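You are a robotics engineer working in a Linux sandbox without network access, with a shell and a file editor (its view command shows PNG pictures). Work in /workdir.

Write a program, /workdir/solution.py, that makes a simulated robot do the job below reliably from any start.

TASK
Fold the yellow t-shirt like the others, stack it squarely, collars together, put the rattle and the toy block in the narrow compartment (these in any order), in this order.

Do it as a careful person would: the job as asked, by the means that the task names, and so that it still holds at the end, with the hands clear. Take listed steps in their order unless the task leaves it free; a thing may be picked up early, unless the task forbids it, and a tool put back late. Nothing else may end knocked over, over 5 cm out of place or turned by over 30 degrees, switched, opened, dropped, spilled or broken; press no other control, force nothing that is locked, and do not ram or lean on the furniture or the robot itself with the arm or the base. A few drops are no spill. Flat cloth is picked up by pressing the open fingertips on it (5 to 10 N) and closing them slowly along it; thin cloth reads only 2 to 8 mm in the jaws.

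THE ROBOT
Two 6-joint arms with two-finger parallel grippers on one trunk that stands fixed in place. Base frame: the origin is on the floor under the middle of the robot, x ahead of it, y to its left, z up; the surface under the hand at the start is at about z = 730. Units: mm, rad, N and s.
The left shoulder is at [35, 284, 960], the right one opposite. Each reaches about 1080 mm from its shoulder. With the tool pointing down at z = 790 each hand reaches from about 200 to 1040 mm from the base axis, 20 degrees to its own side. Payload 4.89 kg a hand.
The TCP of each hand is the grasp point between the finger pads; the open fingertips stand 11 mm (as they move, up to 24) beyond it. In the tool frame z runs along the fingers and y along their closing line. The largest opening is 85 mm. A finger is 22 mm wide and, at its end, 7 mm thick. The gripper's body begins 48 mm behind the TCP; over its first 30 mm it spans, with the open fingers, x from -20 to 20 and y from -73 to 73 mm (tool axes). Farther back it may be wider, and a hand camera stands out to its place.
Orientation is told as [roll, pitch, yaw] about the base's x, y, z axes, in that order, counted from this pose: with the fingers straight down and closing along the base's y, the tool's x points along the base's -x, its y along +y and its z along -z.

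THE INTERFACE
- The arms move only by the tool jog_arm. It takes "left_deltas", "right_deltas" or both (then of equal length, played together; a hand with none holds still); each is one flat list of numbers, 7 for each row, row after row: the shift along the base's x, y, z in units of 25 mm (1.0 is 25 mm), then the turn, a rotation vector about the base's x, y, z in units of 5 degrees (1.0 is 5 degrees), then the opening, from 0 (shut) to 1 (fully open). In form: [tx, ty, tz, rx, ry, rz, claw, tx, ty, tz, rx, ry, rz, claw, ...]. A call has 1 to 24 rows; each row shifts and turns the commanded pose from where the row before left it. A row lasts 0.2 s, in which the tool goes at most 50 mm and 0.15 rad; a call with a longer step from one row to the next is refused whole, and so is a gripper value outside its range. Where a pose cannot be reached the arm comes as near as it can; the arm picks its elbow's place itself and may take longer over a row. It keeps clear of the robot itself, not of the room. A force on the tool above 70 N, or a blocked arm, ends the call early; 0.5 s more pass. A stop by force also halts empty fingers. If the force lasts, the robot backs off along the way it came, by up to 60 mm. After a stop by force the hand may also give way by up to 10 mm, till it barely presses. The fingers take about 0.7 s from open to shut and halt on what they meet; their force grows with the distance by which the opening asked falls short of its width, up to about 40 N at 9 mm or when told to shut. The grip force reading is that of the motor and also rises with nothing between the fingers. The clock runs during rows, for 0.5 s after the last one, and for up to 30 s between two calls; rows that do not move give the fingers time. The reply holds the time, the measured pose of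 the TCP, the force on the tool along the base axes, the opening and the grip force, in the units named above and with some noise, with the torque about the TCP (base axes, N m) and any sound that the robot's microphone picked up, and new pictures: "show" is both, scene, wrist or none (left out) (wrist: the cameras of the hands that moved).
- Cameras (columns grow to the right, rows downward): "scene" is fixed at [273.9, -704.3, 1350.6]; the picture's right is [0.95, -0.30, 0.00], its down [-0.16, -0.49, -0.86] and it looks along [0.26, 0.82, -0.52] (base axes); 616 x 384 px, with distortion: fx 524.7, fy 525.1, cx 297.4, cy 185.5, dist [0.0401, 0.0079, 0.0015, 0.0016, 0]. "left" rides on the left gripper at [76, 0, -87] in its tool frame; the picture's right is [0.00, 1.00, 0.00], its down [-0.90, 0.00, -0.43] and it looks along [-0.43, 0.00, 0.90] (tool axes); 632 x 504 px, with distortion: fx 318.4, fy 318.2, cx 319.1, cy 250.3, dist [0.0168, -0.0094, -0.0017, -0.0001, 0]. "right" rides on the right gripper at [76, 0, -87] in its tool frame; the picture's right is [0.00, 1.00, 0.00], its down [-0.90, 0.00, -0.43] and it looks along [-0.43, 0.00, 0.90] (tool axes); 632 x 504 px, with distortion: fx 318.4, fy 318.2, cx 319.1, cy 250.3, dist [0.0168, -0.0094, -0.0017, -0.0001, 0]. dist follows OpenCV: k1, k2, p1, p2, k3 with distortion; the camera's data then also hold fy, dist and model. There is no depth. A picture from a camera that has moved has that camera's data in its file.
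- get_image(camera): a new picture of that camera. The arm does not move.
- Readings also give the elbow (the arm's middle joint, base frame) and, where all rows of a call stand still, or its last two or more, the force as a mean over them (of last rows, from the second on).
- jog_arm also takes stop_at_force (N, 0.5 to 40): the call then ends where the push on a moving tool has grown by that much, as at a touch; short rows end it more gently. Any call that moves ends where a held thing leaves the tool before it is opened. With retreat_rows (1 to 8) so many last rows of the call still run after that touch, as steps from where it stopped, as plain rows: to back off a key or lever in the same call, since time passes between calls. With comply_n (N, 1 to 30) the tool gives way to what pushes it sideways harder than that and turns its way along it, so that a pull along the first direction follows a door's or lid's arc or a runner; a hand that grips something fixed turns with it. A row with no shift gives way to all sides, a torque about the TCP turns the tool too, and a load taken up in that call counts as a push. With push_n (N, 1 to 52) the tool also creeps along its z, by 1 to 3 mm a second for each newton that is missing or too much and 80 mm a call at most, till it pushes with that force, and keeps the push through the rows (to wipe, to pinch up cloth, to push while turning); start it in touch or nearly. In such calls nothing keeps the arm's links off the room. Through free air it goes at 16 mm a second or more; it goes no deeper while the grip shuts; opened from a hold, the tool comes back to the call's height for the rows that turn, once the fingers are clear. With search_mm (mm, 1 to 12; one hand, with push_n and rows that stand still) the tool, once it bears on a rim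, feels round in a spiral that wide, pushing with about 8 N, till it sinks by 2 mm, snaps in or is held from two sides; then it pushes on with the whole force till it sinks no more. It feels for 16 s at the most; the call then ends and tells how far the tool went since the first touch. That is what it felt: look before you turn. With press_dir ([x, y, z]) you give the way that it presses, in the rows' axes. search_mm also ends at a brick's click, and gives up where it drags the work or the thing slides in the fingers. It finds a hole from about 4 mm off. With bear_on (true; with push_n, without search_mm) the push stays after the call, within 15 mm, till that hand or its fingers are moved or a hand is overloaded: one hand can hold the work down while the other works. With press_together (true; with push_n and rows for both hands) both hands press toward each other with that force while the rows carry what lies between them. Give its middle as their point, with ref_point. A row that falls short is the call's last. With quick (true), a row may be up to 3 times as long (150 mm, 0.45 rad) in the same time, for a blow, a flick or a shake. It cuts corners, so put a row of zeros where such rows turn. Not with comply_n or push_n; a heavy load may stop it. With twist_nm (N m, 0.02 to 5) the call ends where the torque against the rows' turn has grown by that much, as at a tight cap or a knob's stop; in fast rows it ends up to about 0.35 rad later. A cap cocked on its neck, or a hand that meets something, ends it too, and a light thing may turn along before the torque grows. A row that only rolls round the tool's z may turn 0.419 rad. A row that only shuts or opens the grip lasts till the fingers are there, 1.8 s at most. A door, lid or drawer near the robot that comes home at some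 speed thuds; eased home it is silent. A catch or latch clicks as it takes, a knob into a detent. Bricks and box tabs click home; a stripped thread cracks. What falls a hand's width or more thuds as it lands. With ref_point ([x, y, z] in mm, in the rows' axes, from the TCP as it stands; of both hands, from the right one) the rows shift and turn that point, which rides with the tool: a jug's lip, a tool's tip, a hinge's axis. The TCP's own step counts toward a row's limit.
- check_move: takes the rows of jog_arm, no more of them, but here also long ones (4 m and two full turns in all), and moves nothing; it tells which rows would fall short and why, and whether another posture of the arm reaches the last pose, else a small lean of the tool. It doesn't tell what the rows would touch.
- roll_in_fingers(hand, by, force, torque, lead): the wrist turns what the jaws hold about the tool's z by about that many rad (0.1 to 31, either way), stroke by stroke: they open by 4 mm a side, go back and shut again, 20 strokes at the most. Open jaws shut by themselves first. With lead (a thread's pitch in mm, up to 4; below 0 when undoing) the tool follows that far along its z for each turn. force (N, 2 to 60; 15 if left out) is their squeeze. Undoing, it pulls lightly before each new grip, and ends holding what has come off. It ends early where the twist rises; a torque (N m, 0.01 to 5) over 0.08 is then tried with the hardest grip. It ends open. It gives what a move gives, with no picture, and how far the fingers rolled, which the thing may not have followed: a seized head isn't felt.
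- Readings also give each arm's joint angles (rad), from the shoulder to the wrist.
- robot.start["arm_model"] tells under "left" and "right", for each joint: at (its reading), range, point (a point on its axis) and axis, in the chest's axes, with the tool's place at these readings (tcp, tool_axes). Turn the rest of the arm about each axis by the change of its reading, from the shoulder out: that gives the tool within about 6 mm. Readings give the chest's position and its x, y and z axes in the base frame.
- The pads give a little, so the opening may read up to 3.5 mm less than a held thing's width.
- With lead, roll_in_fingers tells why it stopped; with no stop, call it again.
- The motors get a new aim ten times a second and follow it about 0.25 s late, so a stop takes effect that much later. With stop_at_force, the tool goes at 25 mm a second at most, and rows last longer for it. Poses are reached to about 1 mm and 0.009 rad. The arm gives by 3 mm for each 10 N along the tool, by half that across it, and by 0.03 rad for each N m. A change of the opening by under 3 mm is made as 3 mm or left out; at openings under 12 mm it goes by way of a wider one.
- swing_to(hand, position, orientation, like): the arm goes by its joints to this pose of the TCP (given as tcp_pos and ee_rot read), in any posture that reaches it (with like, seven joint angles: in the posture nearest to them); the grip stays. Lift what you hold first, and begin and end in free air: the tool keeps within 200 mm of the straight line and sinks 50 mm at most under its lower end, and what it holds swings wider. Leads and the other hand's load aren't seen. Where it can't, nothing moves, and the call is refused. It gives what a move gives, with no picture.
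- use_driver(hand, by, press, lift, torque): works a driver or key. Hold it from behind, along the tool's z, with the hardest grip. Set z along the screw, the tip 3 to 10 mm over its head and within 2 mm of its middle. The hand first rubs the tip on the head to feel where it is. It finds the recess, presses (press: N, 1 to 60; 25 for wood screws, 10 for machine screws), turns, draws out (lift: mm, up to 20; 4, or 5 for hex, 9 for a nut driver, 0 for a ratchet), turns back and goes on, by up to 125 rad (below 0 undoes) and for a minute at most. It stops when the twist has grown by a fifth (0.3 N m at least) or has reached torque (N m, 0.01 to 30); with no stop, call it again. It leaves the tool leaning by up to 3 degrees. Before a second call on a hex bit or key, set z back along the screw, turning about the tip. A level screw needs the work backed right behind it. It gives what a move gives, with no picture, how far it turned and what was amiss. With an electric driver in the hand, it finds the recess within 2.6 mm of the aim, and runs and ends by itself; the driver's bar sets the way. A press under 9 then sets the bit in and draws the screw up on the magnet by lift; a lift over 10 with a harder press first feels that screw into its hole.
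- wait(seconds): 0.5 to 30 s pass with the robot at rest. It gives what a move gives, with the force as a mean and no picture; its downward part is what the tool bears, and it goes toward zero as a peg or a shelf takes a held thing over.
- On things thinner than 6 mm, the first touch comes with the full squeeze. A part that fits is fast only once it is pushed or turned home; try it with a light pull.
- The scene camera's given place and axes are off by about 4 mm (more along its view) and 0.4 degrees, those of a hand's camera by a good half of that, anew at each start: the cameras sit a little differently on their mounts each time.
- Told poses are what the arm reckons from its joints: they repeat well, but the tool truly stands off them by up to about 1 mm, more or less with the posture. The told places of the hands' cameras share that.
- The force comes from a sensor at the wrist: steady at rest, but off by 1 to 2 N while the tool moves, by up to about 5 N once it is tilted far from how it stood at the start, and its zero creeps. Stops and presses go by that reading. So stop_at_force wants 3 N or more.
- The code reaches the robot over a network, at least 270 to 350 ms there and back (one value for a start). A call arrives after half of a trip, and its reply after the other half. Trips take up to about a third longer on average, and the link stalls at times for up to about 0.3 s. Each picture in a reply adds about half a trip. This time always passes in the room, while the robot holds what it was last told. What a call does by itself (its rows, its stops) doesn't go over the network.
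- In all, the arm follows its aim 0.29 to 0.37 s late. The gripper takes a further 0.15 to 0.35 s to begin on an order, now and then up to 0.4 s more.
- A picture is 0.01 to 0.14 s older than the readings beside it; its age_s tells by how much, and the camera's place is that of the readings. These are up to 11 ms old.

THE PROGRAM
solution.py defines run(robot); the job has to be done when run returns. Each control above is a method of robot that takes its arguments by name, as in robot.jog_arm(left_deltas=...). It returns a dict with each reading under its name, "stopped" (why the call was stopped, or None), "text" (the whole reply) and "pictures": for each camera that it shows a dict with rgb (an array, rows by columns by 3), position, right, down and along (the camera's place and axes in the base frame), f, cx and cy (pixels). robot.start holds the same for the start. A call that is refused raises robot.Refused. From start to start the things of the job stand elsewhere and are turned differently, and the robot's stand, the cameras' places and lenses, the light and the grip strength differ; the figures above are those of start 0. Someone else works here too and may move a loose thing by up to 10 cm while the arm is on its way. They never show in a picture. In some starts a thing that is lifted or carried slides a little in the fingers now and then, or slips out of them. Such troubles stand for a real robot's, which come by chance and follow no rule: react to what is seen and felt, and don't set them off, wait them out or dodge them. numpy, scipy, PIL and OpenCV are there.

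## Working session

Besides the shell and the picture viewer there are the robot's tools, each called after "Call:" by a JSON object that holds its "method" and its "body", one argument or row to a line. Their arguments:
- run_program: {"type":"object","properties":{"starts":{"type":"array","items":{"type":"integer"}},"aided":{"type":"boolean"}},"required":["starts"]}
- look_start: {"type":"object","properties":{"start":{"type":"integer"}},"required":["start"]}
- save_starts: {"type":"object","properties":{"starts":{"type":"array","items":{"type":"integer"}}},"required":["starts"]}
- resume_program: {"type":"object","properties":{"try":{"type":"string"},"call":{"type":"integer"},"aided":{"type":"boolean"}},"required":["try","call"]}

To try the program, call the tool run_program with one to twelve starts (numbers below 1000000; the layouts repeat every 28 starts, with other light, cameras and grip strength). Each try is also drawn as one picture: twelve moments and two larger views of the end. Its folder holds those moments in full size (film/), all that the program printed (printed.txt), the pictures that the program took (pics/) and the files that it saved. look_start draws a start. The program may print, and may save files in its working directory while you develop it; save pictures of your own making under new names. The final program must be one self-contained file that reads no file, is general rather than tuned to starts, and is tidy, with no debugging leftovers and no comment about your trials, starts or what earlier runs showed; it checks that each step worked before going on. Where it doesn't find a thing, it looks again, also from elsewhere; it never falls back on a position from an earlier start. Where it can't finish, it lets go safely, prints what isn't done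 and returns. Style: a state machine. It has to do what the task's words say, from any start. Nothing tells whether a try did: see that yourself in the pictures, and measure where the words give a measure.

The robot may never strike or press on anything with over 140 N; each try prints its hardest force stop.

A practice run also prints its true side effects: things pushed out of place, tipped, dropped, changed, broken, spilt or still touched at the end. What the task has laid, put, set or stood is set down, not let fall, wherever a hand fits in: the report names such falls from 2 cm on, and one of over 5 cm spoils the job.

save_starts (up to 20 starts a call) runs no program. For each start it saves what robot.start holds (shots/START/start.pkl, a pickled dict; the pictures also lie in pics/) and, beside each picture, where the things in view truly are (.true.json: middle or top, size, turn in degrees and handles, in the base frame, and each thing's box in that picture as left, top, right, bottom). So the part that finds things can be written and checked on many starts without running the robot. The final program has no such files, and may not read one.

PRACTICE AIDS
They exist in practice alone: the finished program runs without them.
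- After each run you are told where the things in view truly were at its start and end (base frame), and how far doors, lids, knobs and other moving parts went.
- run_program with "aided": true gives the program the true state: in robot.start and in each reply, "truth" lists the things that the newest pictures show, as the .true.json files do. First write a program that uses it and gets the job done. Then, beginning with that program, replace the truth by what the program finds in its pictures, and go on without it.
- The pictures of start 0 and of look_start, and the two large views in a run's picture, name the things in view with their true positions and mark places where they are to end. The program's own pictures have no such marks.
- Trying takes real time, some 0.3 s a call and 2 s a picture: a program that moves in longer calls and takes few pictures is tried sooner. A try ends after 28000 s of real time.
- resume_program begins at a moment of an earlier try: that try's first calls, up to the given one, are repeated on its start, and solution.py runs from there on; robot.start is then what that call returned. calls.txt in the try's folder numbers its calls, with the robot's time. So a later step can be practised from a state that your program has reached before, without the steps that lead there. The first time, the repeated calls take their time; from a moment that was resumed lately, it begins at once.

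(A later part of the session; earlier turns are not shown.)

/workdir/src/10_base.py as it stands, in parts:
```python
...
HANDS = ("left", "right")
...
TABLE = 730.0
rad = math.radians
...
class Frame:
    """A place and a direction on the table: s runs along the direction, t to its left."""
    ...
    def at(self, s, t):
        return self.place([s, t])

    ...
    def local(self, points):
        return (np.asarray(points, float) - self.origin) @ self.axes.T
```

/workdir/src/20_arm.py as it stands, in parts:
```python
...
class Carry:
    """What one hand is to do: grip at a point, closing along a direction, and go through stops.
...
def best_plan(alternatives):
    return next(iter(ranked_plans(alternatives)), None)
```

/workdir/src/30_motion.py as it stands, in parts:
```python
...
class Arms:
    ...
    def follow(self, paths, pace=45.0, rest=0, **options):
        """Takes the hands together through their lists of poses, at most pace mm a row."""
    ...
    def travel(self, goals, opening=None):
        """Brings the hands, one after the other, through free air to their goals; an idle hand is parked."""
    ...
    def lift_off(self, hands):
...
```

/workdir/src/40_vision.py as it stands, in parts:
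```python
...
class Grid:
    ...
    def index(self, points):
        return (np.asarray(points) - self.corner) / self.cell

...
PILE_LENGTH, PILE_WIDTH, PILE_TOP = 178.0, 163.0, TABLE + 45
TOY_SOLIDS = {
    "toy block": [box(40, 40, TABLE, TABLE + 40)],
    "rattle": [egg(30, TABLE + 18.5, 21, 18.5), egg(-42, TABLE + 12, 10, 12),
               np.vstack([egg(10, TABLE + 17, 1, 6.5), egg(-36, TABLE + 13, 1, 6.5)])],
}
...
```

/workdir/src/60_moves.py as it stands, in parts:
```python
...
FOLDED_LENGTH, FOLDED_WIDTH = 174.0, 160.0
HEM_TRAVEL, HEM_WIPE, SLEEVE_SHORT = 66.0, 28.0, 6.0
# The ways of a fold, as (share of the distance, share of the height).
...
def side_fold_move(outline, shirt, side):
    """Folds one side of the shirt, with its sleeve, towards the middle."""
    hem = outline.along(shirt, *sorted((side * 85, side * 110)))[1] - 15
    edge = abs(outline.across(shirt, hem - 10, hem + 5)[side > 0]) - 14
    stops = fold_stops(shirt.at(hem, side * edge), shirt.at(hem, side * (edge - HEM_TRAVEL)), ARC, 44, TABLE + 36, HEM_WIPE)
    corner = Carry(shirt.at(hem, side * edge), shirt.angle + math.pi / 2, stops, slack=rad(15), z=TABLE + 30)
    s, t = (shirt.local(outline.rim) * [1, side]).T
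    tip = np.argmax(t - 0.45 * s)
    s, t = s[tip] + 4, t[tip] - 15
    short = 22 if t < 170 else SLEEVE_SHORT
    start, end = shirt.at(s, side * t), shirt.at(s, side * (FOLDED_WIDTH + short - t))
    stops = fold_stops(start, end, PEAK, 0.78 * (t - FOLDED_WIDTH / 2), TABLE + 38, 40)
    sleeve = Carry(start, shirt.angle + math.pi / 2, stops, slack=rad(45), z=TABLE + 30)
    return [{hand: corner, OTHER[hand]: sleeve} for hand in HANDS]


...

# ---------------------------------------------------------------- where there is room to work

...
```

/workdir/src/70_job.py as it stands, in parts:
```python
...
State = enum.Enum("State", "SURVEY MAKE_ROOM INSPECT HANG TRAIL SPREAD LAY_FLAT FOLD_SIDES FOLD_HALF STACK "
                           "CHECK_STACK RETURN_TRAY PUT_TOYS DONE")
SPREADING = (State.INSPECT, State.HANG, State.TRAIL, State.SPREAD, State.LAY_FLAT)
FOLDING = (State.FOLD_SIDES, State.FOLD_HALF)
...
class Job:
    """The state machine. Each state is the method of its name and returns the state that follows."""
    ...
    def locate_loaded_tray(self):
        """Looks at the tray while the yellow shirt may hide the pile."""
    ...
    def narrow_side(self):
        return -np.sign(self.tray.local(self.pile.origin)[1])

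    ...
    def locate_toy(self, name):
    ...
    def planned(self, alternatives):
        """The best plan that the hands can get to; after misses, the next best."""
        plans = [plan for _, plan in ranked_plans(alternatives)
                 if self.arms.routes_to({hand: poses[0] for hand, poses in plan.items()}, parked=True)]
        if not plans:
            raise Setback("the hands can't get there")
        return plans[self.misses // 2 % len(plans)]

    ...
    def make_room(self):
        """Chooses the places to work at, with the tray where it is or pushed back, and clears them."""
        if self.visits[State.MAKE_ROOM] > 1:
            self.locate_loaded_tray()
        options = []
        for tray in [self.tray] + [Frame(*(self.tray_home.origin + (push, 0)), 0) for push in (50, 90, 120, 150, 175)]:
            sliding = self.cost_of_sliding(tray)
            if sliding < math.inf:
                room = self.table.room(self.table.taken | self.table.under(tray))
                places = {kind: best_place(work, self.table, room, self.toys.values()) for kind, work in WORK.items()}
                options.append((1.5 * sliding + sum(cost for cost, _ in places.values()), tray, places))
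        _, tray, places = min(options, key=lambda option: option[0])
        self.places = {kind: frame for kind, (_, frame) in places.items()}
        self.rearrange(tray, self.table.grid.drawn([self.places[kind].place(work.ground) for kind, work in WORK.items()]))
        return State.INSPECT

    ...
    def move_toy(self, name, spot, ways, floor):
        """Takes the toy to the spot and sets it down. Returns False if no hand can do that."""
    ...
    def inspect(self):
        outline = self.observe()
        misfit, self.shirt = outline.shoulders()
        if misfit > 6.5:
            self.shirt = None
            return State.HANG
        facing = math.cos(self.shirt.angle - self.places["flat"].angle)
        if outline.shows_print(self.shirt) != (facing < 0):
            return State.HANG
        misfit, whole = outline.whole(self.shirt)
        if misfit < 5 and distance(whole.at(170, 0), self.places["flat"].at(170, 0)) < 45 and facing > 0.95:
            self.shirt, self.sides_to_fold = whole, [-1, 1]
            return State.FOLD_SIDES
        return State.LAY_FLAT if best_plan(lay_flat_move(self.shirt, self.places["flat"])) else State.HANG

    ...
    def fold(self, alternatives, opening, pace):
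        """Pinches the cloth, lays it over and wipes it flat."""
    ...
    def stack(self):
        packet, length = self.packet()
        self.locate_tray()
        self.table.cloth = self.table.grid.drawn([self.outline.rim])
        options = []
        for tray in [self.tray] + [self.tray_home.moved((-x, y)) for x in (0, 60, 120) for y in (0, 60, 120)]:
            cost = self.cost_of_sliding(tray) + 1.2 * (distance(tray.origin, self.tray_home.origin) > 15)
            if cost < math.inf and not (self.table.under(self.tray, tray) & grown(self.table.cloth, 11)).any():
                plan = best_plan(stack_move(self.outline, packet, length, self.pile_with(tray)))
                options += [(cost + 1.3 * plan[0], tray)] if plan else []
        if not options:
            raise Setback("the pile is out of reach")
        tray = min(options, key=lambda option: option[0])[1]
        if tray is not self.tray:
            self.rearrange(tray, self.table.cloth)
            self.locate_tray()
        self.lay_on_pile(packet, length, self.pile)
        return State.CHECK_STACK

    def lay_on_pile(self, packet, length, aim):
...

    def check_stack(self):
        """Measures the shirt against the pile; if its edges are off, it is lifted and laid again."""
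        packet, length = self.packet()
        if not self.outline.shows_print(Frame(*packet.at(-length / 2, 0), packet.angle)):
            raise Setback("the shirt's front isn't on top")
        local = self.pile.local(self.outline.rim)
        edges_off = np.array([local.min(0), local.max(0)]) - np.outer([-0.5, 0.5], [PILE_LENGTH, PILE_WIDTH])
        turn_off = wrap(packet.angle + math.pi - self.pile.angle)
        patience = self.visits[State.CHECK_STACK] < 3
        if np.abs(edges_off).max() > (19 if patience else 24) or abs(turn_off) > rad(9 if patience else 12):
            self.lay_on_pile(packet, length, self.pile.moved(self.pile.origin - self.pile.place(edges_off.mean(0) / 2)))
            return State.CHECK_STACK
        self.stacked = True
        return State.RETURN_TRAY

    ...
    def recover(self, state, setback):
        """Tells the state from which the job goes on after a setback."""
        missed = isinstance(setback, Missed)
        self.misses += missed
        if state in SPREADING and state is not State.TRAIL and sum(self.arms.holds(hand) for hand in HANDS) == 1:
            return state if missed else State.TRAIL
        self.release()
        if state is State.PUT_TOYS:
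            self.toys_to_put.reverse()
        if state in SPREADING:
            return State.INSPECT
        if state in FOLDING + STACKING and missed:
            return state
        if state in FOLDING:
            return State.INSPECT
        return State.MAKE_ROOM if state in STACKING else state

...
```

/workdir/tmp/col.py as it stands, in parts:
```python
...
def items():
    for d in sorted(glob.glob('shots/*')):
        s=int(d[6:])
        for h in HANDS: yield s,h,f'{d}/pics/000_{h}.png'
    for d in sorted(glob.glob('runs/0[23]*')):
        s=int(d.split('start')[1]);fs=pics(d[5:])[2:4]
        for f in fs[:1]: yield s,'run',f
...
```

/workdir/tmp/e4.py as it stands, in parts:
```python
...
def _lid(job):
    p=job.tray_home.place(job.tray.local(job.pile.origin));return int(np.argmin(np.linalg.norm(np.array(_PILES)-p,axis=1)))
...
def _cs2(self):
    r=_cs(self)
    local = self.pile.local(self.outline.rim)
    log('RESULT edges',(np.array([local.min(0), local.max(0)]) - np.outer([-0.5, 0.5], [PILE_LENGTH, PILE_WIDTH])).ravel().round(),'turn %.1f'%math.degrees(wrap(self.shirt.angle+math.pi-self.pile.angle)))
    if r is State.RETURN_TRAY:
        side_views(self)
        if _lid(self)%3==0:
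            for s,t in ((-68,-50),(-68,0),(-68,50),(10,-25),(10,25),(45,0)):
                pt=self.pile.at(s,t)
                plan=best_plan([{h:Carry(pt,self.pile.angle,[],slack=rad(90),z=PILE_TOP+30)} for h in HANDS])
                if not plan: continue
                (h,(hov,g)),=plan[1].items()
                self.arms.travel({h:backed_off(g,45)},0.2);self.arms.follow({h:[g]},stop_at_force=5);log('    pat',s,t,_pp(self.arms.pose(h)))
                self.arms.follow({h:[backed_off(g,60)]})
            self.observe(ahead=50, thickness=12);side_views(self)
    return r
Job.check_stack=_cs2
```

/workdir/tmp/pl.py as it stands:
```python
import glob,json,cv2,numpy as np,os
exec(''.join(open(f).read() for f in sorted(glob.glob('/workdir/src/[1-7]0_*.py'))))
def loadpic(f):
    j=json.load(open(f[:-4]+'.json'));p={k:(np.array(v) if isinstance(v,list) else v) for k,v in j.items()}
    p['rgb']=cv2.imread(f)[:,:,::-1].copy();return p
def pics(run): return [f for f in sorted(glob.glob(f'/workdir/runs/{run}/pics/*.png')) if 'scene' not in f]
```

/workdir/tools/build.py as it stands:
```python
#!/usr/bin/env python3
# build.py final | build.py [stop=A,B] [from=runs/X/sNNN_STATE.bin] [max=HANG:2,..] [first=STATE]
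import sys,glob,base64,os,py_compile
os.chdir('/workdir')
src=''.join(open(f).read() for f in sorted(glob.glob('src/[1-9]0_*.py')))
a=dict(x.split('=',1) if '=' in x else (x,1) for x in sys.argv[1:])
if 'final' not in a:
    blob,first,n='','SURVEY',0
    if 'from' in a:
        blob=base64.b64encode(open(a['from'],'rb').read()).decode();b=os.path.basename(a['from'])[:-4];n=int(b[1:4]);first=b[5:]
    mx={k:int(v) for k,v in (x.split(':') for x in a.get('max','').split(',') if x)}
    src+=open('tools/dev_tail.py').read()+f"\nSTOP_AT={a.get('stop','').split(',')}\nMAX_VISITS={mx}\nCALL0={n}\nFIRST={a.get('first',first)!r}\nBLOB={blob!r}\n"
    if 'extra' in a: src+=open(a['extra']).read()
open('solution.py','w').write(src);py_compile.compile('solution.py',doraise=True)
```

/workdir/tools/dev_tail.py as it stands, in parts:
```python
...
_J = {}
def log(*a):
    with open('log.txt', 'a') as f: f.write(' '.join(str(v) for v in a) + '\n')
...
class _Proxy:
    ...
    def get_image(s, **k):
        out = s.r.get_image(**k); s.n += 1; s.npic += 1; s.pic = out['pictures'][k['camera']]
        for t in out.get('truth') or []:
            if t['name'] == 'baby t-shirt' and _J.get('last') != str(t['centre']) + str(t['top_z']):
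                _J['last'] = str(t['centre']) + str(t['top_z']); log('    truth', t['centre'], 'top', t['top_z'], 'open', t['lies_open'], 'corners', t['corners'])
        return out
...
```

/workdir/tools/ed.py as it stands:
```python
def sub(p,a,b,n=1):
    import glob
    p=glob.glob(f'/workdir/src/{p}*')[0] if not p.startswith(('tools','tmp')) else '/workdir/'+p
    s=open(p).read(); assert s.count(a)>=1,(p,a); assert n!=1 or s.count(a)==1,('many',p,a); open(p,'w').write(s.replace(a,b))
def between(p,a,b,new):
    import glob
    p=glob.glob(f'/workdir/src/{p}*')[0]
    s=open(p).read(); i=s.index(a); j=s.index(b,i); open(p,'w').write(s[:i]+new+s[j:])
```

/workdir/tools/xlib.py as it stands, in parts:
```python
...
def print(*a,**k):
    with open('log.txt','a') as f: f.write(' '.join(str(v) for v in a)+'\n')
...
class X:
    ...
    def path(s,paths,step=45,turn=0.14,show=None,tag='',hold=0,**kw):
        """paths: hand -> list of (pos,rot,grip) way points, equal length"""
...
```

```bash
cd /workdir; python3 - <<'E'
import sys; sys.path.insert(0,'tools')
from ed import *
sub('60','HEM_TRAVEL, HEM_WIPE, SLEEVE_SHORT = 66.0, 28.0, 6.0','HEM_TRAVEL, HEM_WIPE, SLEEVE_WIPE = 72.0, 32.0, 45.0')
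sub('60','short = 22 if t < 170 else SLEEVE_SHORT','short = 22 if t < 170 else 0')
sub('60','TABLE + 38, 40)','TABLE + 38, SLEEVE_WIPE)')
sub('60','''# ---------------------------------------------------------------- where there is room''','''def patting_moves(pile):
    """Pats the stacked shirt flat, from its collar to its fold."""
    low, high = PILE_TOP + 35, PILE_TOP + 72
    spots = [(s, t * (-1) ** row) for row, s in enumerate((50, 5, -40, -70)) for t in (-48, 0, 48)]
    stops = [(pile.at(s, t), z) for s, t in spots for z in (high, low, high)]
    return [{hand: Carry(pile.origin, pile.angle + math.pi / 2, stops, rad(90), high, rad(40), rad(20))} for hand in HANDS]


# ---------------------------------------------------------------- where there is room''')
sub('70','''STACK "
                           "CHECK_STACK RETURN''','''STACK "
                           "SMOOTH CHECK_STACK RETURN''')
sub('70','''        self.lay_on_pile(packet, length, self.pile)
        return State.CHECK_STACK
''','''        self.lay_on_pile(packet, length, self.pile)
        return State.SMOOTH
''')
sub('70','''    def check_stack(self):''','''    def smooth(self):
        (hand, poses), = self.planned(patting_moves(self.pile)).items()
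        self.arms.travel({hand: poses[0]}, opening=0.35)
        self.arms.follow({hand: poses[2:]}, pace=20)
        self.arms.lift_off([hand])
        return State.CHECK_STACK

    def check_stack(self):''')
sub('70','''edges_off.mean(0) / 2)))
            return State.CHECK_STACK''','''edges_off.mean(0) / 2)))
            return State.SMOOTH''')
sub('70','''        if state in SPREADING:
            return State.INSPECT
''','''        if state in SPREADING:
            return State.INSPECT
        if state is State.SMOOTH:
            return State.CHECK_STACK
''')
sub('70','if misfit < 5 and','if misfit < 6 and')
sub('70','''            self.locate_loaded_tray()
        options = []''','''            self.locate_loaded_tray()
            for name in list(self.toys):
                with contextlib.suppress(Setback):
                    self.locate_toy(name)
        options = []''')
s=open('tmp/e4.py').read()
i=s.index("        if _lid(self)%3==0:");j=s.index("    return r\nJob.check_stack")
open('tmp/e4.py','w').write(s[:i]+s[j:])
E
cat > tmp/t1.py <<'E'
exec(open('tmp/pl.py').read())
exec(open('tmp/e4.py').read().split('\n')[0])
import time
for i,p in enumerate(_PILES):
  for dx in (0,175):
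    t=time.time();pl=best_plan(patting_moves(Frame(p[0]+dx,p[1],0.05)))
    if dx and p[0]>700: continue
    print(i,dx,p,None if not pl else [(h,round(pl[0],1),round(math.degrees(ps[1][3])),round(math.degrees(max(math.hypot(*q[4:]) for q in ps)))) for h,ps in pl[1].items()],'%.1f'%(time.time()-t))
E
python3 tmp/t1.py
```

```text
0 0 [696.0, -248.0] [('right', np.float64(0.0), 3, 0)] 0.2
0 175 [696.0, -248.0] [('right', np.float64(0.0), 3, 0)] 0.1
1 0 [869.0, -162.0] [('right', np.float64(0.0), 3, 0)] 0.2
2 0 [696.0, -350.0] [('right', np.float64(0.0), 3, 0)] 0.1
2 175 [696.0, -350.0] [('right', np.float64(0.0), 3, 0)] 0.1
3 0 [854.0, -276.0] [('right', np.float64(0.0), 3, 0)] 0.1
4 0 [807.0, -206.0] [('right', np.float64(0.0), 3, 0)] 0.2
5 0 [852.0, -312.0] [('right', np.float64(0.0), 3, 0)] 0.1
6 0 [797.0, -345.0] [('right', np.float64(0.0), 3, 0)] 0.1
7 0 [713.0, 56.0] [('left', np.float64(0.0), 3, 0)] 0.2
8 0 [738.0, -276.0] [('right', np.float64(0.0), 3, 0)] 0.2
9 0 [662.0, -375.0] [('right', np.float64(0.0), 3, 0)] 0.2
9 175 [662.0, -375.0] [('right', np.float64(0.0), 3, 0)] 0.1
10 0 [873.0, -356.0] [('right', np.float64(0.0), 3, 0)] 0.1
11 0 [678.0, -235.0] [('right', np.float64(0.0), 3, 0)] 0.2
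11 175 [678.0, -235.0] [('right', np.float64(0.0), 3, 0)] 0.1
12 0 [728.0, -208.0] [('right', np.float64(0.0), 3, 0)] 0.2
13 0 [847.0, -321.0] [('right', np.float64(0.0), 3, 0)] 0.1
14 0 [653.0, -202.0] [('right', np.float64(0.0), 3, 0)] 0.2
14 175 [653.0, -202.0] [('right', np.float64(0.0), 3, 0)] 0.2
15 0 [666.0, -239.0] [('right', np.float64(0.0), 3, 0)] 0.2
15 175 [666.0, -239.0] [('right', np.float64(0.0), 3, 0)] 0.1
16 0 [601.0, -180.0] [('right', np.float64(0.0), 3, 0)] 0.2
16 175 [601.0, -180.0] [('right', np.float64(0.0), 3, 0)] 0.2
17 0 [593.0, -172.0] [('right', np.float64(0.0), 3, 0)] 0.2
17 175 [593.0, -172.0] [('right', np.float64(0.0), 3, 0)] 0.2
18 0 [741.0, -351.0] [('right', np.float64(0.0), 3, 0)] 0.1
19 0 [926.0, -356.0] [('right', np.float64(0.1), 3, 3)] 0.1
20 0 [553.0, -261.0] [('right', np.float64(0.0), 3, 0)] 0.2
20 175 [553.0, -261.0] [('right', np.float64(0.0), 3, 0)] 0.2
21 0 [797.0, -372.0] [('right', np.float64(0.0), 3, 0)] 0.1
22 0 [555.0, -217.0] [('right', np.float64(0.0), 3, 0)] 0.2
22 175 [555.0, -217.0] [('right', np.float64(0.0), 3, 0)] 0.2
23 0 [824.0, -172.0] [('right', np.float64(0.0), 3, 0)] 0.2
24 0 [666.0, -238.0] [('right', np.float64(0.0), 3, 0)] 0.2
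24 175 [666.0, -238.0] [('right', np.float64(0.0), 3, 0)] 0.1
25 0 [788.0, -151.0] [('right', np.float64(0.0), 3, 0)] 0.2
26 0 [836.0, -209.0] [('right', np.float64(0.0), 3, 0)] 0.2
27 0 [687.0, 162.0] [('left', np.float64(0.0), 3, 0)] 0.2
27 175 [687.0, 162.0] [('left', np.float64(0.0), 3, 0)] 0.2
```

```bash
cd /workdir; cat > tmp/e6.py <<'E'
def _mr(self):
    k=int(self.tray.origin[0])%2
    sd=self.narrow_side()
    for name,s,t in (('rattle',50,180),('toy block',-60,168)):
        self.move_toy(name,self.tray.at(s,sd*t),self.tray.angle+np.radians([0,180]),TABLE)
        out=_J['robot'].get_image(camera='left')
        log('  placed',[(t['name'],self.tray.local(t['centre'][:2]).round(),t['centre'][2],t.get('tilt')) for t in out['truth'] if t['name'] in TOY_SOLIDS])
    return State.PUT_TOYS
Job.make_room=_mr
_lt=Job.locate_toy
def _lt2(self,name):
    _lt(self,name);log('   located',name,self.toys[name],self.tray.local(self.toys[name].origin).round())
Job.locate_toy=_lt2
E
tools/build.py max=SURVEY:2,PUT_TOYS:9,MAKE_ROOM:2 extra=tmp/e6.py
```

```text
(no output)
```

Call:
{"method": "run_program", "body": {
  "starts": [407],
  "aided": true
}}

```text
start 407: the program ran to its end; ended at 173 s after 78 calls; force stops 0; side effects: none; picture: runs/037_start407/film.png
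truly, at the start (base frame, mm): baby t-shirt middle [402.0, -219.0, 753.0], its own corners (two of the hem, then the upper outer ends) [[456.0, -168.0, 765.0], [443.0, -319.0, 732.0], [305.0, -223.0, 731.0], [441.0, -147.0, 757.0]], the middle of its top edge [454.0, -157.0, 732.0], 25% lying open; rattle middle [671.0, 202.0, 748.0], turned -47.0 degrees; narrow compartment top [655.0, -78.0, 735.0], turned -87.0 degrees; toy block middle [712.0, 76.0, 750.0], turned 113.0 degrees; folded baby t-shirt middle [666.0, -239.0, 765.0], turned -86.0 degrees; folded baby t-shirt middle [664.0, -234.0, 745.0], turned -88.0 degrees; gift tray middle [660.0, -188.0, 743.0], turned -87.0 degrees
truly, at the end (base frame, mm): baby t-shirt middle [402.0, -219.0, 753.0], its own corners (two of the hem, then the upper outer ends) [[456.0, -168.0, 765.0], [443.0, -319.0, 732.0], [305.0, -223.0, 731.0], [441.0, -147.0, 757.0]], the middle of its top edge [454.0, -157.0, 732.0], 25% lying open; rattle middle [700.0, -72.0, 753.0], turned 92.0 degrees; narrow compartment top [655.0, -78.0, 735.0], turned -87.0 degrees; toy block middle [590.0, -80.0, 755.0], turned -75.0 degrees; tealight holder middle [370.0, 750.0, 741.0], turned -90.0 degrees; walnut block middle [485.0, 708.0, 745.0], turned -90.0 degrees; napkin middle [413.0, 498.0, 748.0], its own corners [[439.0, 519.0, 731.0], [476.0, 453.0, 769.0], [411.0, 461.0, 781.0], [396.0, 587.0, 731.0]], 15% lying open; billy button flower middle [590.0, 673.0, 769.0], turned -90.0 degrees; pink spray rose middle [645.0, 703.0, 801.0], turned -90.0 degrees; boxwood sprig middle [643.0, 640.0, 798.0], turned -90.0 degrees; stem vase middle [590.0, 738.0, 770.0], turned -90.0 degrees; table number middle [645.0, 768.0, 788.0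], turned -90.0 degrees; folded baby t-shirt middle [666.0, -239.0, 765.0], turned -86.0 degrees; stem rack middle [615.0, 708.0, 745.0], turned -90.0 degrees; folded baby t-shirt middle [664.0, -234.0, 745.0], turned -88.0 degrees
Not done: folding and stacking the shirt
```

```bash
cd /workdir; cut -c1-300 runs/037_start407/log.txt
```

```text
== SURVEY call 0 t=0 real 0
    truth [402.0, -219.0, 753.0] top 800.0 open 0.25 corners [[436.0, -323.0, 738.0], [475.0, -170.0, 732.0], [358.0, -139.0, 738.0], [296.0, -233.0, 733.0]]
    tray F(662 -190 3) pile F(665 -240 6) toys {'rattle': F(668 197 225), 'toy block': F(713 75 24)} edges [ 288.  984. -357.] None
    carry right[705 48 803 y183 l0] w35.2
  placed [('rattle', array([ 39., 181.]), 748.0, 9), ('toy block', array([ 66., 262.]), 750.0, 0)]
    carry right[678 45 804 y3 l0] w40.0
  placed [('rattle', array([ 39., 181.]), 748.0, 9), ('toy block', array([-62., 228.]), 750.0, 90)]
== PUT_TOYS call 37 t=86 real 76
   located toy block F(588 32 23) [-62. 220.]
    carry right[587 32 803 y3 l0] w40.0
== PUT_TOYS call 51 t=116 real 105
   located rattle F(691 -6 6) [ 42. 175.]
    plan right [719 -33 783 y4 l0] [715 28 783 y4 l0]
== PUT_TOYS call 61 t=135 real 123
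   located rattle F(683 31 39) [ 36. 214.]
    carry right[704 47 803 y4 l0] w35.5
== PUT_TOYS call 75 t=167 real 152
end call 78 t=173 real 157
```

```bash
cd /workdir; tools/build.py max=HANG:4,LAY_FLAT:5,SURVEY:3,PUT_TOYS:10,TRAIL:3,STACK:3,FOLD_SIDES:6,INSPECT:9,MAKE_ROOM:4,CHECK_STACK:3,RETURN_TRAY:4 extra=tmp/e4.py
```

```text
(no output)
```

Call:
{"method": "run_program", "body": {
  "starts": [420,422,423,424,425,426,428,429,430,431,433,434],
  "aided": false
}}

```text
start 420: the program ran to its end; ended at 485 s after 178 calls; force stops 0; side effects: none; picture: runs/038_start420/film.png
truly, at the start (base frame, mm): baby t-shirt middle [420.0, -149.0, 753.0], its own corners (two of the hem, then the upper outer ends) [[459.0, -86.0, 765.0], [486.0, -236.0, 732.0], [328.0, -180.0, 731.0], [439.0, -70.0, 757.0]], the middle of its top edge [454.0, -76.0, 732.0], 25% lying open; rattle middle [728.0, 197.0, 748.0], turned 7.0 degrees; narrow compartment top [717.0, -88.0, 735.0], turned -98.0 degrees; toy block middle [597.0, 210.0, 750.0], turned 83.0 degrees; folded baby t-shirt middle [696.0, -248.0, 765.0], turned -97.0 degrees; folded baby t-shirt middle [693.0, -250.0, 745.0], turned -100.0 degrees; gift tray middle [701.0, -196.0, 743.0], turned -98.0 degrees
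truly, at the end (base frame, mm): baby t-shirt middle [685.0, -250.0, 786.0], its own corners (two of the hem, then the upper outer ends) [[762.0, -226.0, 783.0], [758.0, -285.0, 782.0], [712.0, -220.0, 791.0], [699.0, -297.0, 785.0]], the middle of its top edge [776.0, -270.0, 777.0], 29% lying open; rattle middle [764.0, -93.0, 753.0], turned 81.0 degrees; narrow compartment top [718.0, -85.0, 735.0], turned -98.0 degrees; toy block middle [656.0, -76.0, 755.0], turned 82.0 degrees; tealight holder middle [370.0, 750.0, 741.0], turned -90.0 degrees; walnut block middle [485.0, 708.0, 745.0], turned -90.0 degrees; napkin middle [413.0, 498.0, 748.0], its own corners [[439.0, 519.0, 731.0], [476.0, 453.0, 769.0], [411.0, 461.0, 781.0], [396.0, 587.0, 731.0]], 15% lying open; billy button flower middle [590.0, 673.0, 769.0], turned -90.0 degrees; pink spray rose middle [645.0, 703.0, 801.0], turned -90.0 degrees; boxwood sprig middle [643.0, 640.0, 798.0], turned -90.0 degrees; stem vase middle [590.0, 738.0, 770.0], turned -90.0 degrees; stem rack middle [615.0, 708.0, 745.0], turned -90.0 degrees; folded baby t-shirt middle [698.0, -245.0, 765.0], turned -97.0 degrees; folded baby t-shirt middle [695.0, -248.0, 745.0], turned -100.0 degrees
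!! PUT_TOYS the toy block was missed
The job is done.

start 422: the program ran to its end; ended at 452 s after 153 calls; force stops 0; side effects: none; picture: runs/038_start422/film.png
truly, at the start (base frame, mm): baby t-shirt middle [414.0, -218.0, 753.0], its own corners (two of the hem, then the upper outer ends) [[456.0, -157.0, 765.0], [474.0, -308.0, 732.0], [320.0, -242.0, 731.0], [437.0, -139.0, 757.0]], the middle of its top edge [452.0, -147.0, 732.0], 25% lying open; rattle middle [708.0, 53.0, 748.0], turned 21.0 degrees; narrow compartment top [714.0, -190.0, 735.0], turned -97.0 degrees; toy block middle [902.0, 223.0, 750.0], turned 135.0 degrees; folded baby t-shirt middle [696.0, -351.0, 765.0], turned -96.0 degrees; napkin middle [413.0, 498.0, 748.0], its own corners [[439.0, 519.0, 731.0], [476.0, 453.0, 769.0], [411.0, 461.0, 781.0], [396.0, 587.0, 731.0]], 15% lying open; gift tray middle [700.0, -299.0, 743.0], turned -97.0 degrees; folded baby t-shirt middle [693.0, -353.0, 745.0], turned -99.0 degrees; billy button flower middle [590.0, 673.0, 769.0], turned -90.0 degrees; boxwood sprig middle [643.0, 640.0, 798.0], turned -90.0 degrees; walnut block middle [485.0, 708.0, 745.0], turned -90.0 degrees; pink spray rose middle [645.0, 703.0, 801.0], turned -90.0 degrees; tealight holder middle [370.0, 750.0, 741.0], turned -90.0 degrees; stem vase middle [590.0, 738.0, 770.0], turned -90.0 degrees; stem rack middle [615.0, 708.0, 745.0], turned -90.0 degrees; table number middle [645.0, 768.0, 788.0], turned -90.0 degrees
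truly, at the end (base frame, mm): baby t-shirt middle [690.0, -353.0, 787.0], its own corners (two of the hem, then the upper outer ends) [[765.0, -327.0, 785.0], [749.0, -413.0, 786.0], [717.0, -316.0, 788.0], [724.0, -390.0, 783.0]], the middle of its top edge [779.0, -363.0, 777.0], 27% lying open; rattle middle [760.0, -200.0, 753.0], turned -98.0 degrees; narrow compartment top [714.0, -190.0, 735.0], turned -97.0 degrees; toy block middle [647.0, -186.0, 755.0], turned 83.0 degrees; folded baby t-shirt middle [696.0, -351.0, 765.0], turned -96.0 degrees; folded baby t-shirt middle [693.0, -353.0, 745.0], turned -99.0 degrees; gift tray middle [700.0, -299.0, 743.0], turned -97.0 degrees
The job is done.

start 423: the program ran to its end; ended at 502 s after 168 calls; force stops 0; side effects: none; picture: runs/038_start423/film.png
truly, at the start (base frame, mm): baby t-shirt middle [574.0, -260.0, 753.0], its own corners (two of the hem, then the upper outer ends) [[626.0, -208.0, 765.0], [618.0, -360.0, 732.0], [477.0, -269.0, 731.0], [610.0, -187.0, 757.0]], the middle of its top edge [624.0, -197.0, 732.0], 25% lying open; rattle middle [896.0, 130.0, 748.0], turned -24.0 degrees; narrow compartment top [832.0, -116.0, 735.0], turned -83.0 degrees; toy block middle [733.0, 136.0, 750.0], turned -23.0 degrees; tealight holder middle [520.0, 700.0, 741.0], turned -90.0 degrees; napkin middle [563.0, 448.0, 748.0], its own corners [[589.0, 469.0, 731.0], [626.0, 403.0, 769.0], [561.0, 411.0, 781.0], [546.0, 537.0, 731.0]], 15% lying open; walnut block middle [635.0, 658.0, 745.0], turned -90.0 degrees; folded baby t-shirt middle [854.0, -276.0, 765.0], turned -82.0 degrees; folded baby t-shirt middle [851.0, -269.0, 745.0], turned -85.0 degrees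; gift tray middle [845.0, -225.0, 743.0], turned -83.0 degrees; billy button flower middle [740.0, 623.0, 769.0], turned -90.0 degrees; stem vase middle [740.0, 688.0, 770.0], turned -90.0 degrees; boxwood sprig middle [793.0, 590.0, 798.0], turned -90.0 degrees; pink spray rose middle [795.0, 653.0, 801.0], turned -90.0 degrees
truly, at the end (base frame, mm): baby t-shirt middle [853.0, -277.0, 787.0], its own corners (two of the hem, then the upper outer ends) [[917.0, -219.0, 779.0], [921.0, -305.0, 783.0], [891.0, -259.0, 789.0], [878.0, -299.0, 792.0]], the middle of its top edge [942.0, -276.0, 776.0], 29% lying open; rattle middle [886.0, -110.0, 753.0], turned -96.0 degrees; narrow compartment top [830.0, -114.0, 735.0], turned -84.0 degrees; toy block middle [767.0, -124.0, 755.0], turned -83.0 degrees; napkin middle [563.0, 448.0, 748.0], its own corners [[589.0, 469.0, 731.0], [626.0, 403.0, 769.0], [561.0, 411.0, 781.0], [546.0, 537.0, 731.0]], 15% lying open
The job is done.

start 424: the program ran to its end; ended at 551 s after 187 calls; force stops 0; side effects: none; picture: runs/038_start424/film.png
truly, at the start (base frame, mm): baby t-shirt middle [518.0, -124.0, 753.0], its own corners (two of the hem, then the upper outer ends) [[574.0, -75.0, 765.0], [554.0, -226.0, 732.0], [420.0, -124.0, 731.0], [559.0, -54.0, 757.0]], the middle of its top edge [572.0, -64.0, 732.0], 25% lying open; rattle middle [905.0, 138.0, 748.0], turned -38.0 degrees; narrow compartment top [788.0, -45.0, 735.0], turned -84.0 degrees; toy block middle [760.0, 128.0, 750.0], turned 79.0 degrees; square plate middle [750.0, 590.0, 738.0], turned -90.0 degrees; napkin middle [513.0, 598.0, 748.0], its own corners [[538.0, 619.0, 731.0], [576.0, 553.0, 769.0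], [511.0, 561.0, 781.0], [496.0, 687.0, 731.0]], 15% lying open; folded baby t-shirt middle [807.0, -205.0, 765.0], turned -83.0 degrees; folded baby t-shirt middle [805.0, -199.0, 745.0], turned -86.0 degrees; gift tray middle [799.0, -154.0, 743.0], turned -84.0 degrees
truly, at the end (base frame, mm): baby t-shirt middle [806.0, -207.0, 787.0], its own corners (two of the hem, then the upper outer ends) [[862.0, -168.0, 778.0], [867.0, -237.0, 782.0], [851.0, -177.0, 791.0], [837.0, -247.0, 792.0]], the middle of its top edge [900.0, -195.0, 773.0], 30% lying open; rattle middle [837.0, -42.0, 753.0], turned -85.0 degrees; narrow compartment top [787.0, -45.0, 735.0], turned -84.0 degrees; toy block middle [720.0, -53.0, 755.0], turned 6.0 degrees
!! PUT_TOYS the toy block was missed
!! PUT_TOYS a move was stopped: stopped in row 5 (left hand): the held thing left the tool; 
The job is done.

start 425: the program ran to its end; ended at 493 s after 173 calls; force stops 0; side effects: none; picture: runs/038_start425/film.png
truly, at the start (base frame, mm): baby t-shirt middle [553.0, -289.0, 753.0], its own corners (two of the hem, then the upper outer ends) [[606.0, -238.0, 765.0], [596.0, -389.0, 732.0], [456.0, -296.0, 731.0], [590.0, -217.0, 757.0]], the middle of its top edge [604.0, -227.0, 732.0], 25% lying open; rattle middle [981.0, 45.0, 748.0], turned -3.0 degrees; narrow compartment top [810.0, -156.0, 735.0], turned -76.0 degrees; toy block middle [802.0, 258.0, 750.0], turned -26.0 degrees; folded baby t-shirt middle [852.0, -312.0, 765.0], turned -74.0 degrees; folded baby t-shirt middle [849.0, -304.0, 745.0], turned -77.0 degrees; gift tray middle [837.0, -263.0, 743.0], turned -76.0 degrees; napkin middle [563.0, 448.0, 748.0], its own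 corners [[588.0, 469.0, 731.0], [626.0, 403.0, 769.0], [561.0, 411.0, 781.0], [546.0, 537.0, 731.0]], 15% lying open
truly, at the end (base frame, mm): baby t-shirt middle [840.0, -310.0, 788.0], its own corners (two of the hem, then the upper outer ends) [[896.0, -254.0, 779.0], [935.0, -338.0, 781.0], [853.0, -268.0, 797.0], [855.0, -329.0, 788.0]], the middle of its top edge [926.0, -282.0, 777.0], 29% lying open; rattle middle [856.0, -141.0, 753.0], turned -77.0 degrees; narrow compartment top [810.0, -153.0, 735.0], turned -76.0 degrees; toy block middle [743.0, -171.0, 755.0], turned -77.0 degrees; tealight holder middle [520.0, 700.0, 741.0], turned -90.0 degrees; walnut block middle [635.0, 658.0, 745.0], turned -90.0 degrees; napkin middle [563.0, 448.0, 748.0], its own corners [[588.0, 469.0, 731.0], [626.0, 403.0, 769.0], [561.0, 411.0, 781.0], [546.0, 537.0, 731.0]], 15% lying open
The job is done.

start 426: the program ran to its end; ended at 519 s after 177 calls; force stops 0; side effects: none; picture: runs/038_start426/film.png
truly, at the start (base frame, mm): baby t-shirt middle [532.0, -231.0, 753.0], its own corners (two of the hem, then the upper outer ends) [[581.0, -176.0, 765.0], [581.0, -328.0, 732.0], [435.0, -244.0, 731.0], [564.0, -156.0, 757.0]], the middle of its top edge [578.0, -165.0, 732.0], 25% lying open; rattle middle [958.0, 7.0, 748.0], turned 14.0 degrees; narrow compartment top [804.0, -183.0, 735.0], turned -93.0 degrees; toy block middle [858.0, 225.0, 750.0], turned -136.0 degrees; folded baby t-shirt middle [797.0, -344.0, 765.0], turned -92.0 degrees; folded baby t-shirt middle [794.0, -344.0, 745.0], turned -95.0 degrees; gift tray middle [797.0, -293.0, 743.0], turned -93.0 degrees
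truly, at the end (base frame, mm): baby t-shirt middle [801.0, -344.0, 787.0], its own corners (two of the hem, then the upper outer ends) [[850.0, -311.0, 780.0], [857.0, -399.0, 777.0], [851.0, -313.0, 788.0], [842.0, -379.0, 783.0]], the middle of its top edge [892.0, -353.0, 760.0], 30% lying open; rattle middle [851.0, -184.0, 753.0], turned 84.0 degrees; narrow compartment top [803.0, -181.0, 735.0], turned -94.0 degrees; toy block middle [738.0, -174.0, 755.0], turned 177.0 degrees; napkin middle [513.0, 498.0, 748.0], its own corners [[538.0, 519.0, 731.0], [576.0, 453.0, 769.0], [511.0, 461.0, 781.0], [496.0, 587.0, 731.0]], 15% lying open
The job is done.

start 428: the program ran to its end; ended at 469 s after 157 calls; force stops 0; side effects: none; picture: runs/038_start428/film.png
truly, at the start (base frame, mm): baby t-shirt middle [479.0, -191.0, 753.0], its own corners (two of the hem, then the upper outer ends) [[522.0, -131.0, 765.0], [538.0, -282.0, 732.0], [384.0, -214.0, 731.0], [503.0, -113.0, 757.0]], the middle of its top edge [518.0, -120.0, 732.0], 25% lying open; rattle middle [785.0, 45.0, 748.0], turned -22.0 degrees; narrow compartment top [766.0, -117.0, 735.0], turned -101.0 degrees; toy block middle [695.0, 125.0, 750.0], turned 6.0 degrees; folded baby t-shirt middle [738.0, -276.0, 765.0], turned -100.0 degrees; folded baby t-shirt middle [734.0, -280.0, 745.0], turned -102.0 degrees; gift tray middle [745.0, -225.0, 743.0], turned -101.0 degrees; napkin middle [463.0, 448.0, 748.0], its own corners [[489.0, 469.0, 731.0], [526.0, 403.0, 769.0], [461.0, 411.0, 781.0], [446.0, 537.0, 731.0]], 15% lying open
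truly, at the end (base frame, mm): baby t-shirt middle [733.0, -283.0, 787.0], its own corners (two of the hem, then the upper outer ends) [[796.0, -282.0, 784.0], [787.0, -337.0, 777.0], [774.0, -253.0, 791.0], [747.0, -330.0, 792.0]], the middle of its top edge [823.0, -303.0, 777.0], 29% lying open; rattle middle [811.0, -131.0, 753.0], turned 78.0 degrees; narrow compartment top [767.0, -120.0, 735.0], turned -101.0 degrees; toy block middle [704.0, -110.0, 755.0], turned -11.0 degrees; napkin middle [463.0, 448.0, 748.0], its own corners [[489.0, 469.0, 731.0], [526.0, 403.0, 769.0], [461.0, 411.0, 781.0], [446.0, 537.0, 731.0]], 15% lying open
The job is done.

start 429: the program ran to its end; ended at 469 s after 155 calls; force stops 0; side effects: none; picture: runs/038_start429/film.png
truly, at the start (base frame, mm): baby t-shirt middle [379.0, -274.0, 753.0], its own corners (two of the hem, then the upper outer ends) [[420.0, -213.0, 765.0], [441.0, -363.0, 732.0], [285.0, -301.0, 731.0], [400.0, -196.0, 757.0]], the middle of its top edge [415.0, -203.0, 732.0], 25% lying open; rattle middle [829.0, -79.0, 748.0], turned -35.0 degrees; narrow compartment top [667.0, -213.0, 735.0], turned -93.0 degrees; toy block middle [607.0, 67.0, 750.0], turned 112.0 degrees; folded baby t-shirt middle [662.0, -374.0, 765.0], turned -92.0 degrees; folded baby t-shirt middle [658.0, -374.0, 745.0], turned -94.0 degrees; gift tray middle [662.0, -323.0, 743.0], turned -93.0 degrees; square plate middle [600.0, 440.0, 738.0], turned -90.0 degrees
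truly, at the end (base frame, mm): baby t-shirt middle [664.0, -385.0, 788.0], its own corners (two of the hem, then the upper outer ends) [[739.0, -362.0, 783.0], [728.0, -432.0, 781.0], [692.0, -347.0, 791.0], [678.0, -440.0, 788.0]], the middle of its top edge [752.0, -366.0, 777.0], 26% lying open; rattle middle [719.0, -222.0, 753.0], turned -91.0 degrees; narrow compartment top [671.0, -217.0, 735.0], turned -91.0 degrees; toy block middle [605.0, -220.0, 755.0], turned 89.0 degrees; folded baby t-shirt middle [670.0, -378.0, 765.0], turned -90.0 degrees; napkin middle [363.0, 448.0, 748.0], its own corners [[388.0, 469.0, 731.0], [426.0, 403.0, 769.0], [361.0, 411.0, 781.0], [346.0, 537.0, 731.0]], 15% lying open; folded baby t-shirt middle [666.0, -376.0, 745.0], turned -93.0 degrees; gift tray middle [669.0, -327.0, 743.0], turned -91.0 degrees
The job is done.

start 430: the program ran to its end; ended at 519 s after 186 calls; force stops 0; side effects: none; picture: runs/038_start430/film.png
truly, at the start (base frame, mm): baby t-shirt middle [616.0, -183.0, 753.0], its own corners (two of the hem, then the upper outer ends) [[672.0, -135.0, 765.0], [652.0, -285.0, 732.0], [518.0, -183.0, 731.0], [658.0, -113.0, 757.0]], the middle of its top edge [670.0, -124.0, 732.0], 25% lying open; rattle middle [1030.0, -59.0, 748.0], turned 26.0 degrees; narrow compartment top [892.0, -196.0, 735.0], turned -98.0 degrees; toy block middle [828.0, 104.0, 750.0], turned -79.0 degrees; folded baby t-shirt middle [873.0, -357.0, 765.0], turned -96.0 degrees; tealight holder middle [570.0, 700.0, 741.0], turned -90.0 degrees; napkin middle [613.0, 448.0, 748.0], its own corners [[639.0, 469.0, 731.0], [676.0, 403.0, 769.0], [611.0, 411.0, 781.0], [596.0, 537.0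, 731.0]], 15% lying open; folded baby t-shirt middle [869.0, -359.0, 745.0], turned -99.0 degrees; gift tray middle [877.0, -305.0, 743.0], turned -98.0 degrees
truly, at the end (base frame, mm): baby t-shirt middle [867.0, -356.0, 787.0], its own corners (two of the hem, then the upper outer ends) [[939.0, -343.0, 780.0], [925.0, -405.0, 780.0], [906.0, -328.0, 796.0], [891.0, -389.0, 790.0]], the middle of its top edge [958.0, -367.0, 775.0], 29% lying open; rattle middle [940.0, -207.0, 753.0], turned -99.0 degrees; narrow compartment top [890.0, -196.0, 735.0], turned -99.0 degrees; toy block middle [827.0, -188.0, 755.0], turned -129.0 degrees
The job is done.

start 431: the program ran to its end; ended at 416 s after 145 calls; force stops 0; side effects: none; picture: runs/038_start431/film.png
truly, at the start (base frame, mm): baby t-shirt middle [368.0, -73.0, 753.0], its own corners (two of the hem, then the upper outer ends) [[423.0, -24.0, 765.0], [405.0, -175.0, 732.0], [270.0, -74.0, 731.0], [409.0, -2.0, 757.0]], the middle of its top edge [422.0, -13.0, 732.0], 25% lying open; rattle middle [755.0, 85.0, 748.0], turned 11.0 degrees; narrow compartment top [660.0, -75.0, 735.0], turned -84.0 degrees; toy block middle [822.0, 150.0, 750.0], turned -177.0 degrees; folded baby t-shirt middle [678.0, -235.0, 765.0], turned -83.0 degrees; folded baby t-shirt middle [676.0, -229.0, 745.0], turned -86.0 degrees; gift tray middle [671.0, -185.0, 743.0], turned -84.0 degrees; square plate middle [600.0, 540.0, 738.0], turned -90.0 degrees; leaflet middle [829.0, 640.0, 863.0], turned -90.0 degrees; boxwood sprig middle [593.0, 690.0, 798.0], turned -90.0 degrees
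truly, at the end (base frame, mm): baby t-shirt middle [681.0, -239.0, 787.0], its own corners (two of the hem, then the upper outer ends) [[732.0, -182.0, 777.0], [750.0, -306.0, 777.0], [709.0, -201.0, 796.0], [724.0, -269.0, 791.0]], the middle of its top edge [774.0, -230.0, 771.0], 30% lying open; rattle middle [702.0, -76.0, 753.0], turned 95.0 degrees; narrow compartment top [660.0, -75.0, 735.0], turned -84.0 degrees; toy block middle [594.0, -85.0, 755.0], turned 96.0 degrees; napkin middle [363.0, 548.0, 748.0], its own corners [[389.0, 569.0, 731.0], [426.0, 503.0, 769.0], [361.0, 511.0, 781.0], [346.0, 637.0, 731.0]], 15% lying open; walnut block middle [435.0, 758.0, 745.0], turned -90.0 degrees; tealight holder middle [320.0, 800.0, 741.0], turned -90.0 degrees; billy button flower middle [540.0, 723.0, 769.0], turned -90.0 degrees; boxwood sprig middle [593.0, 690.0, 798.0], turned -90.0 degrees; pink spray rose middle [595.0, 753.0, 801.0], turned -90.0 degrees; stem vase middle [540.0, 788.0, 770.0], turned -90.0 degrees; table number middle [595.0, 818.0, 788.0], turned -90.0 degrees; stem rack middle [565.0, 758.0, 745.0], turned -90.0 degrees; folded baby t-shirt middle [678.0, -235.0, 765.0], turned -83.0 degrees; square plate middle [600.0, 540.0, 738.0], turned -90.0 degrees; folded baby t-shirt middle [676.0, -229.0, 745.0], turned -86.0 degrees
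The job is done.

start 433: the program ran to its end; ended at 542 s after 183 calls; force stops 0; side effects: none; picture: runs/038_start433/film.png
truly, at the start (base frame, mm): baby t-shirt middle [581.0, -261.0, 753.0], its own corners (two of the hem, then the upper outer ends) [[625.0, -202.0, 765.0], [638.0, -353.0, 732.0], [486.0, -282.0, 731.0], [607.0, -184.0, 757.0]], the middle of its top edge [621.0, -191.0, 732.0], 25% lying open; rattle middle [982.0, 3.0, 748.0], turned 22.0 degrees; narrow compartment top [848.0, -159.0, 735.0], turned -91.0 degrees; toy block middle [830.0, 95.0, 750.0], turned -25.0 degrees; folded baby t-shirt middle [847.0, -321.0, 765.0], turned -90.0 degrees; folded baby t-shirt middle [844.0, -319.0, 745.0], turned -93.0 degrees; gift tray middle [846.0, -269.0, 743.0], turned -91.0 degrees; napkin middle [563.0, 448.0, 748.0], its own corners [[589.0, 469.0, 731.0], [626.0, 403.0, 769.0], [561.0, 411.0, 781.0], [546.0, 537.0, 731.0]], 15% lying open
truly, at the end (base frame, mm): baby t-shirt middle [834.0, -324.0, 787.0], its own corners (two of the hem, then the upper outer ends) [[903.0, -301.0, 782.0], [905.0, -383.0, 782.0], [854.0, -285.0, 792.0], [854.0, -376.0, 785.0]], the middle of its top edge [926.0, -332.0, 777.0], 27% lying open; rattle middle [895.0, -165.0, 753.0], turned -93.0 degrees; narrow compartment top [846.0, -161.0, 735.0], turned -92.0 degrees; toy block middle [779.0, -162.0, 755.0], turned -92.0 degrees
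The job is done.

start 434: the program ran to its end; ended at 480 s after 162 calls; force stops 0; side effects: none; picture: runs/038_start434/film.png
truly, at the start (base frame, mm): baby t-shirt middle [364.0, -167.0, 753.0], its own corners (two of the hem, then the upper outer ends) [[417.0, -115.0, 765.0], [407.0, -267.0, 732.0], [267.0, -175.0, 731.0], [401.0, -95.0, 757.0]], the middle of its top edge [414.0, -104.0, 732.0], 25% lying open; rattle middle [714.0, 125.0, 748.0], turned 14.0 degrees; narrow compartment top [621.0, -44.0, 735.0], turned -79.0 degrees; toy block middle [658.0, 235.0, 750.0], turned 20.0 degrees; folded baby t-shirt middle [653.0, -202.0, 765.0], turned -78.0 degrees; folded baby t-shirt middle [650.0, -194.0, 745.0], turned -81.0 degrees; gift tray middle [641.0, -152.0, 743.0], turned -79.0 degrees; square plate middle [600.0, 540.0, 738.0], turned -90.0 degrees
truly, at the end (base frame, mm): baby t-shirt middle [647.0, -212.0, 788.0], its own corners (two of the hem, then the upper outer ends) [[711.0, -164.0, 779.0], [715.0, -221.0, 787.0], [662.0, -164.0, 791.0], [688.0, -262.0, 789.0]], the middle of its top edge [741.0, -204.0, 777.0], 28% lying open; rattle middle [666.0, -40.0, 753.0], turned 99.0 degrees; narrow compartment top [619.0, -47.0, 735.0], turned -79.0 degrees; toy block middle [557.0, -61.0, 755.0], turned 11.0 degrees; folded baby t-shirt middle [652.0, -202.0, 765.0], turned -78.0 degrees; folded baby t-shirt middle [650.0, -194.0, 745.0], turned -80.0 degrees
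The job is done.
```

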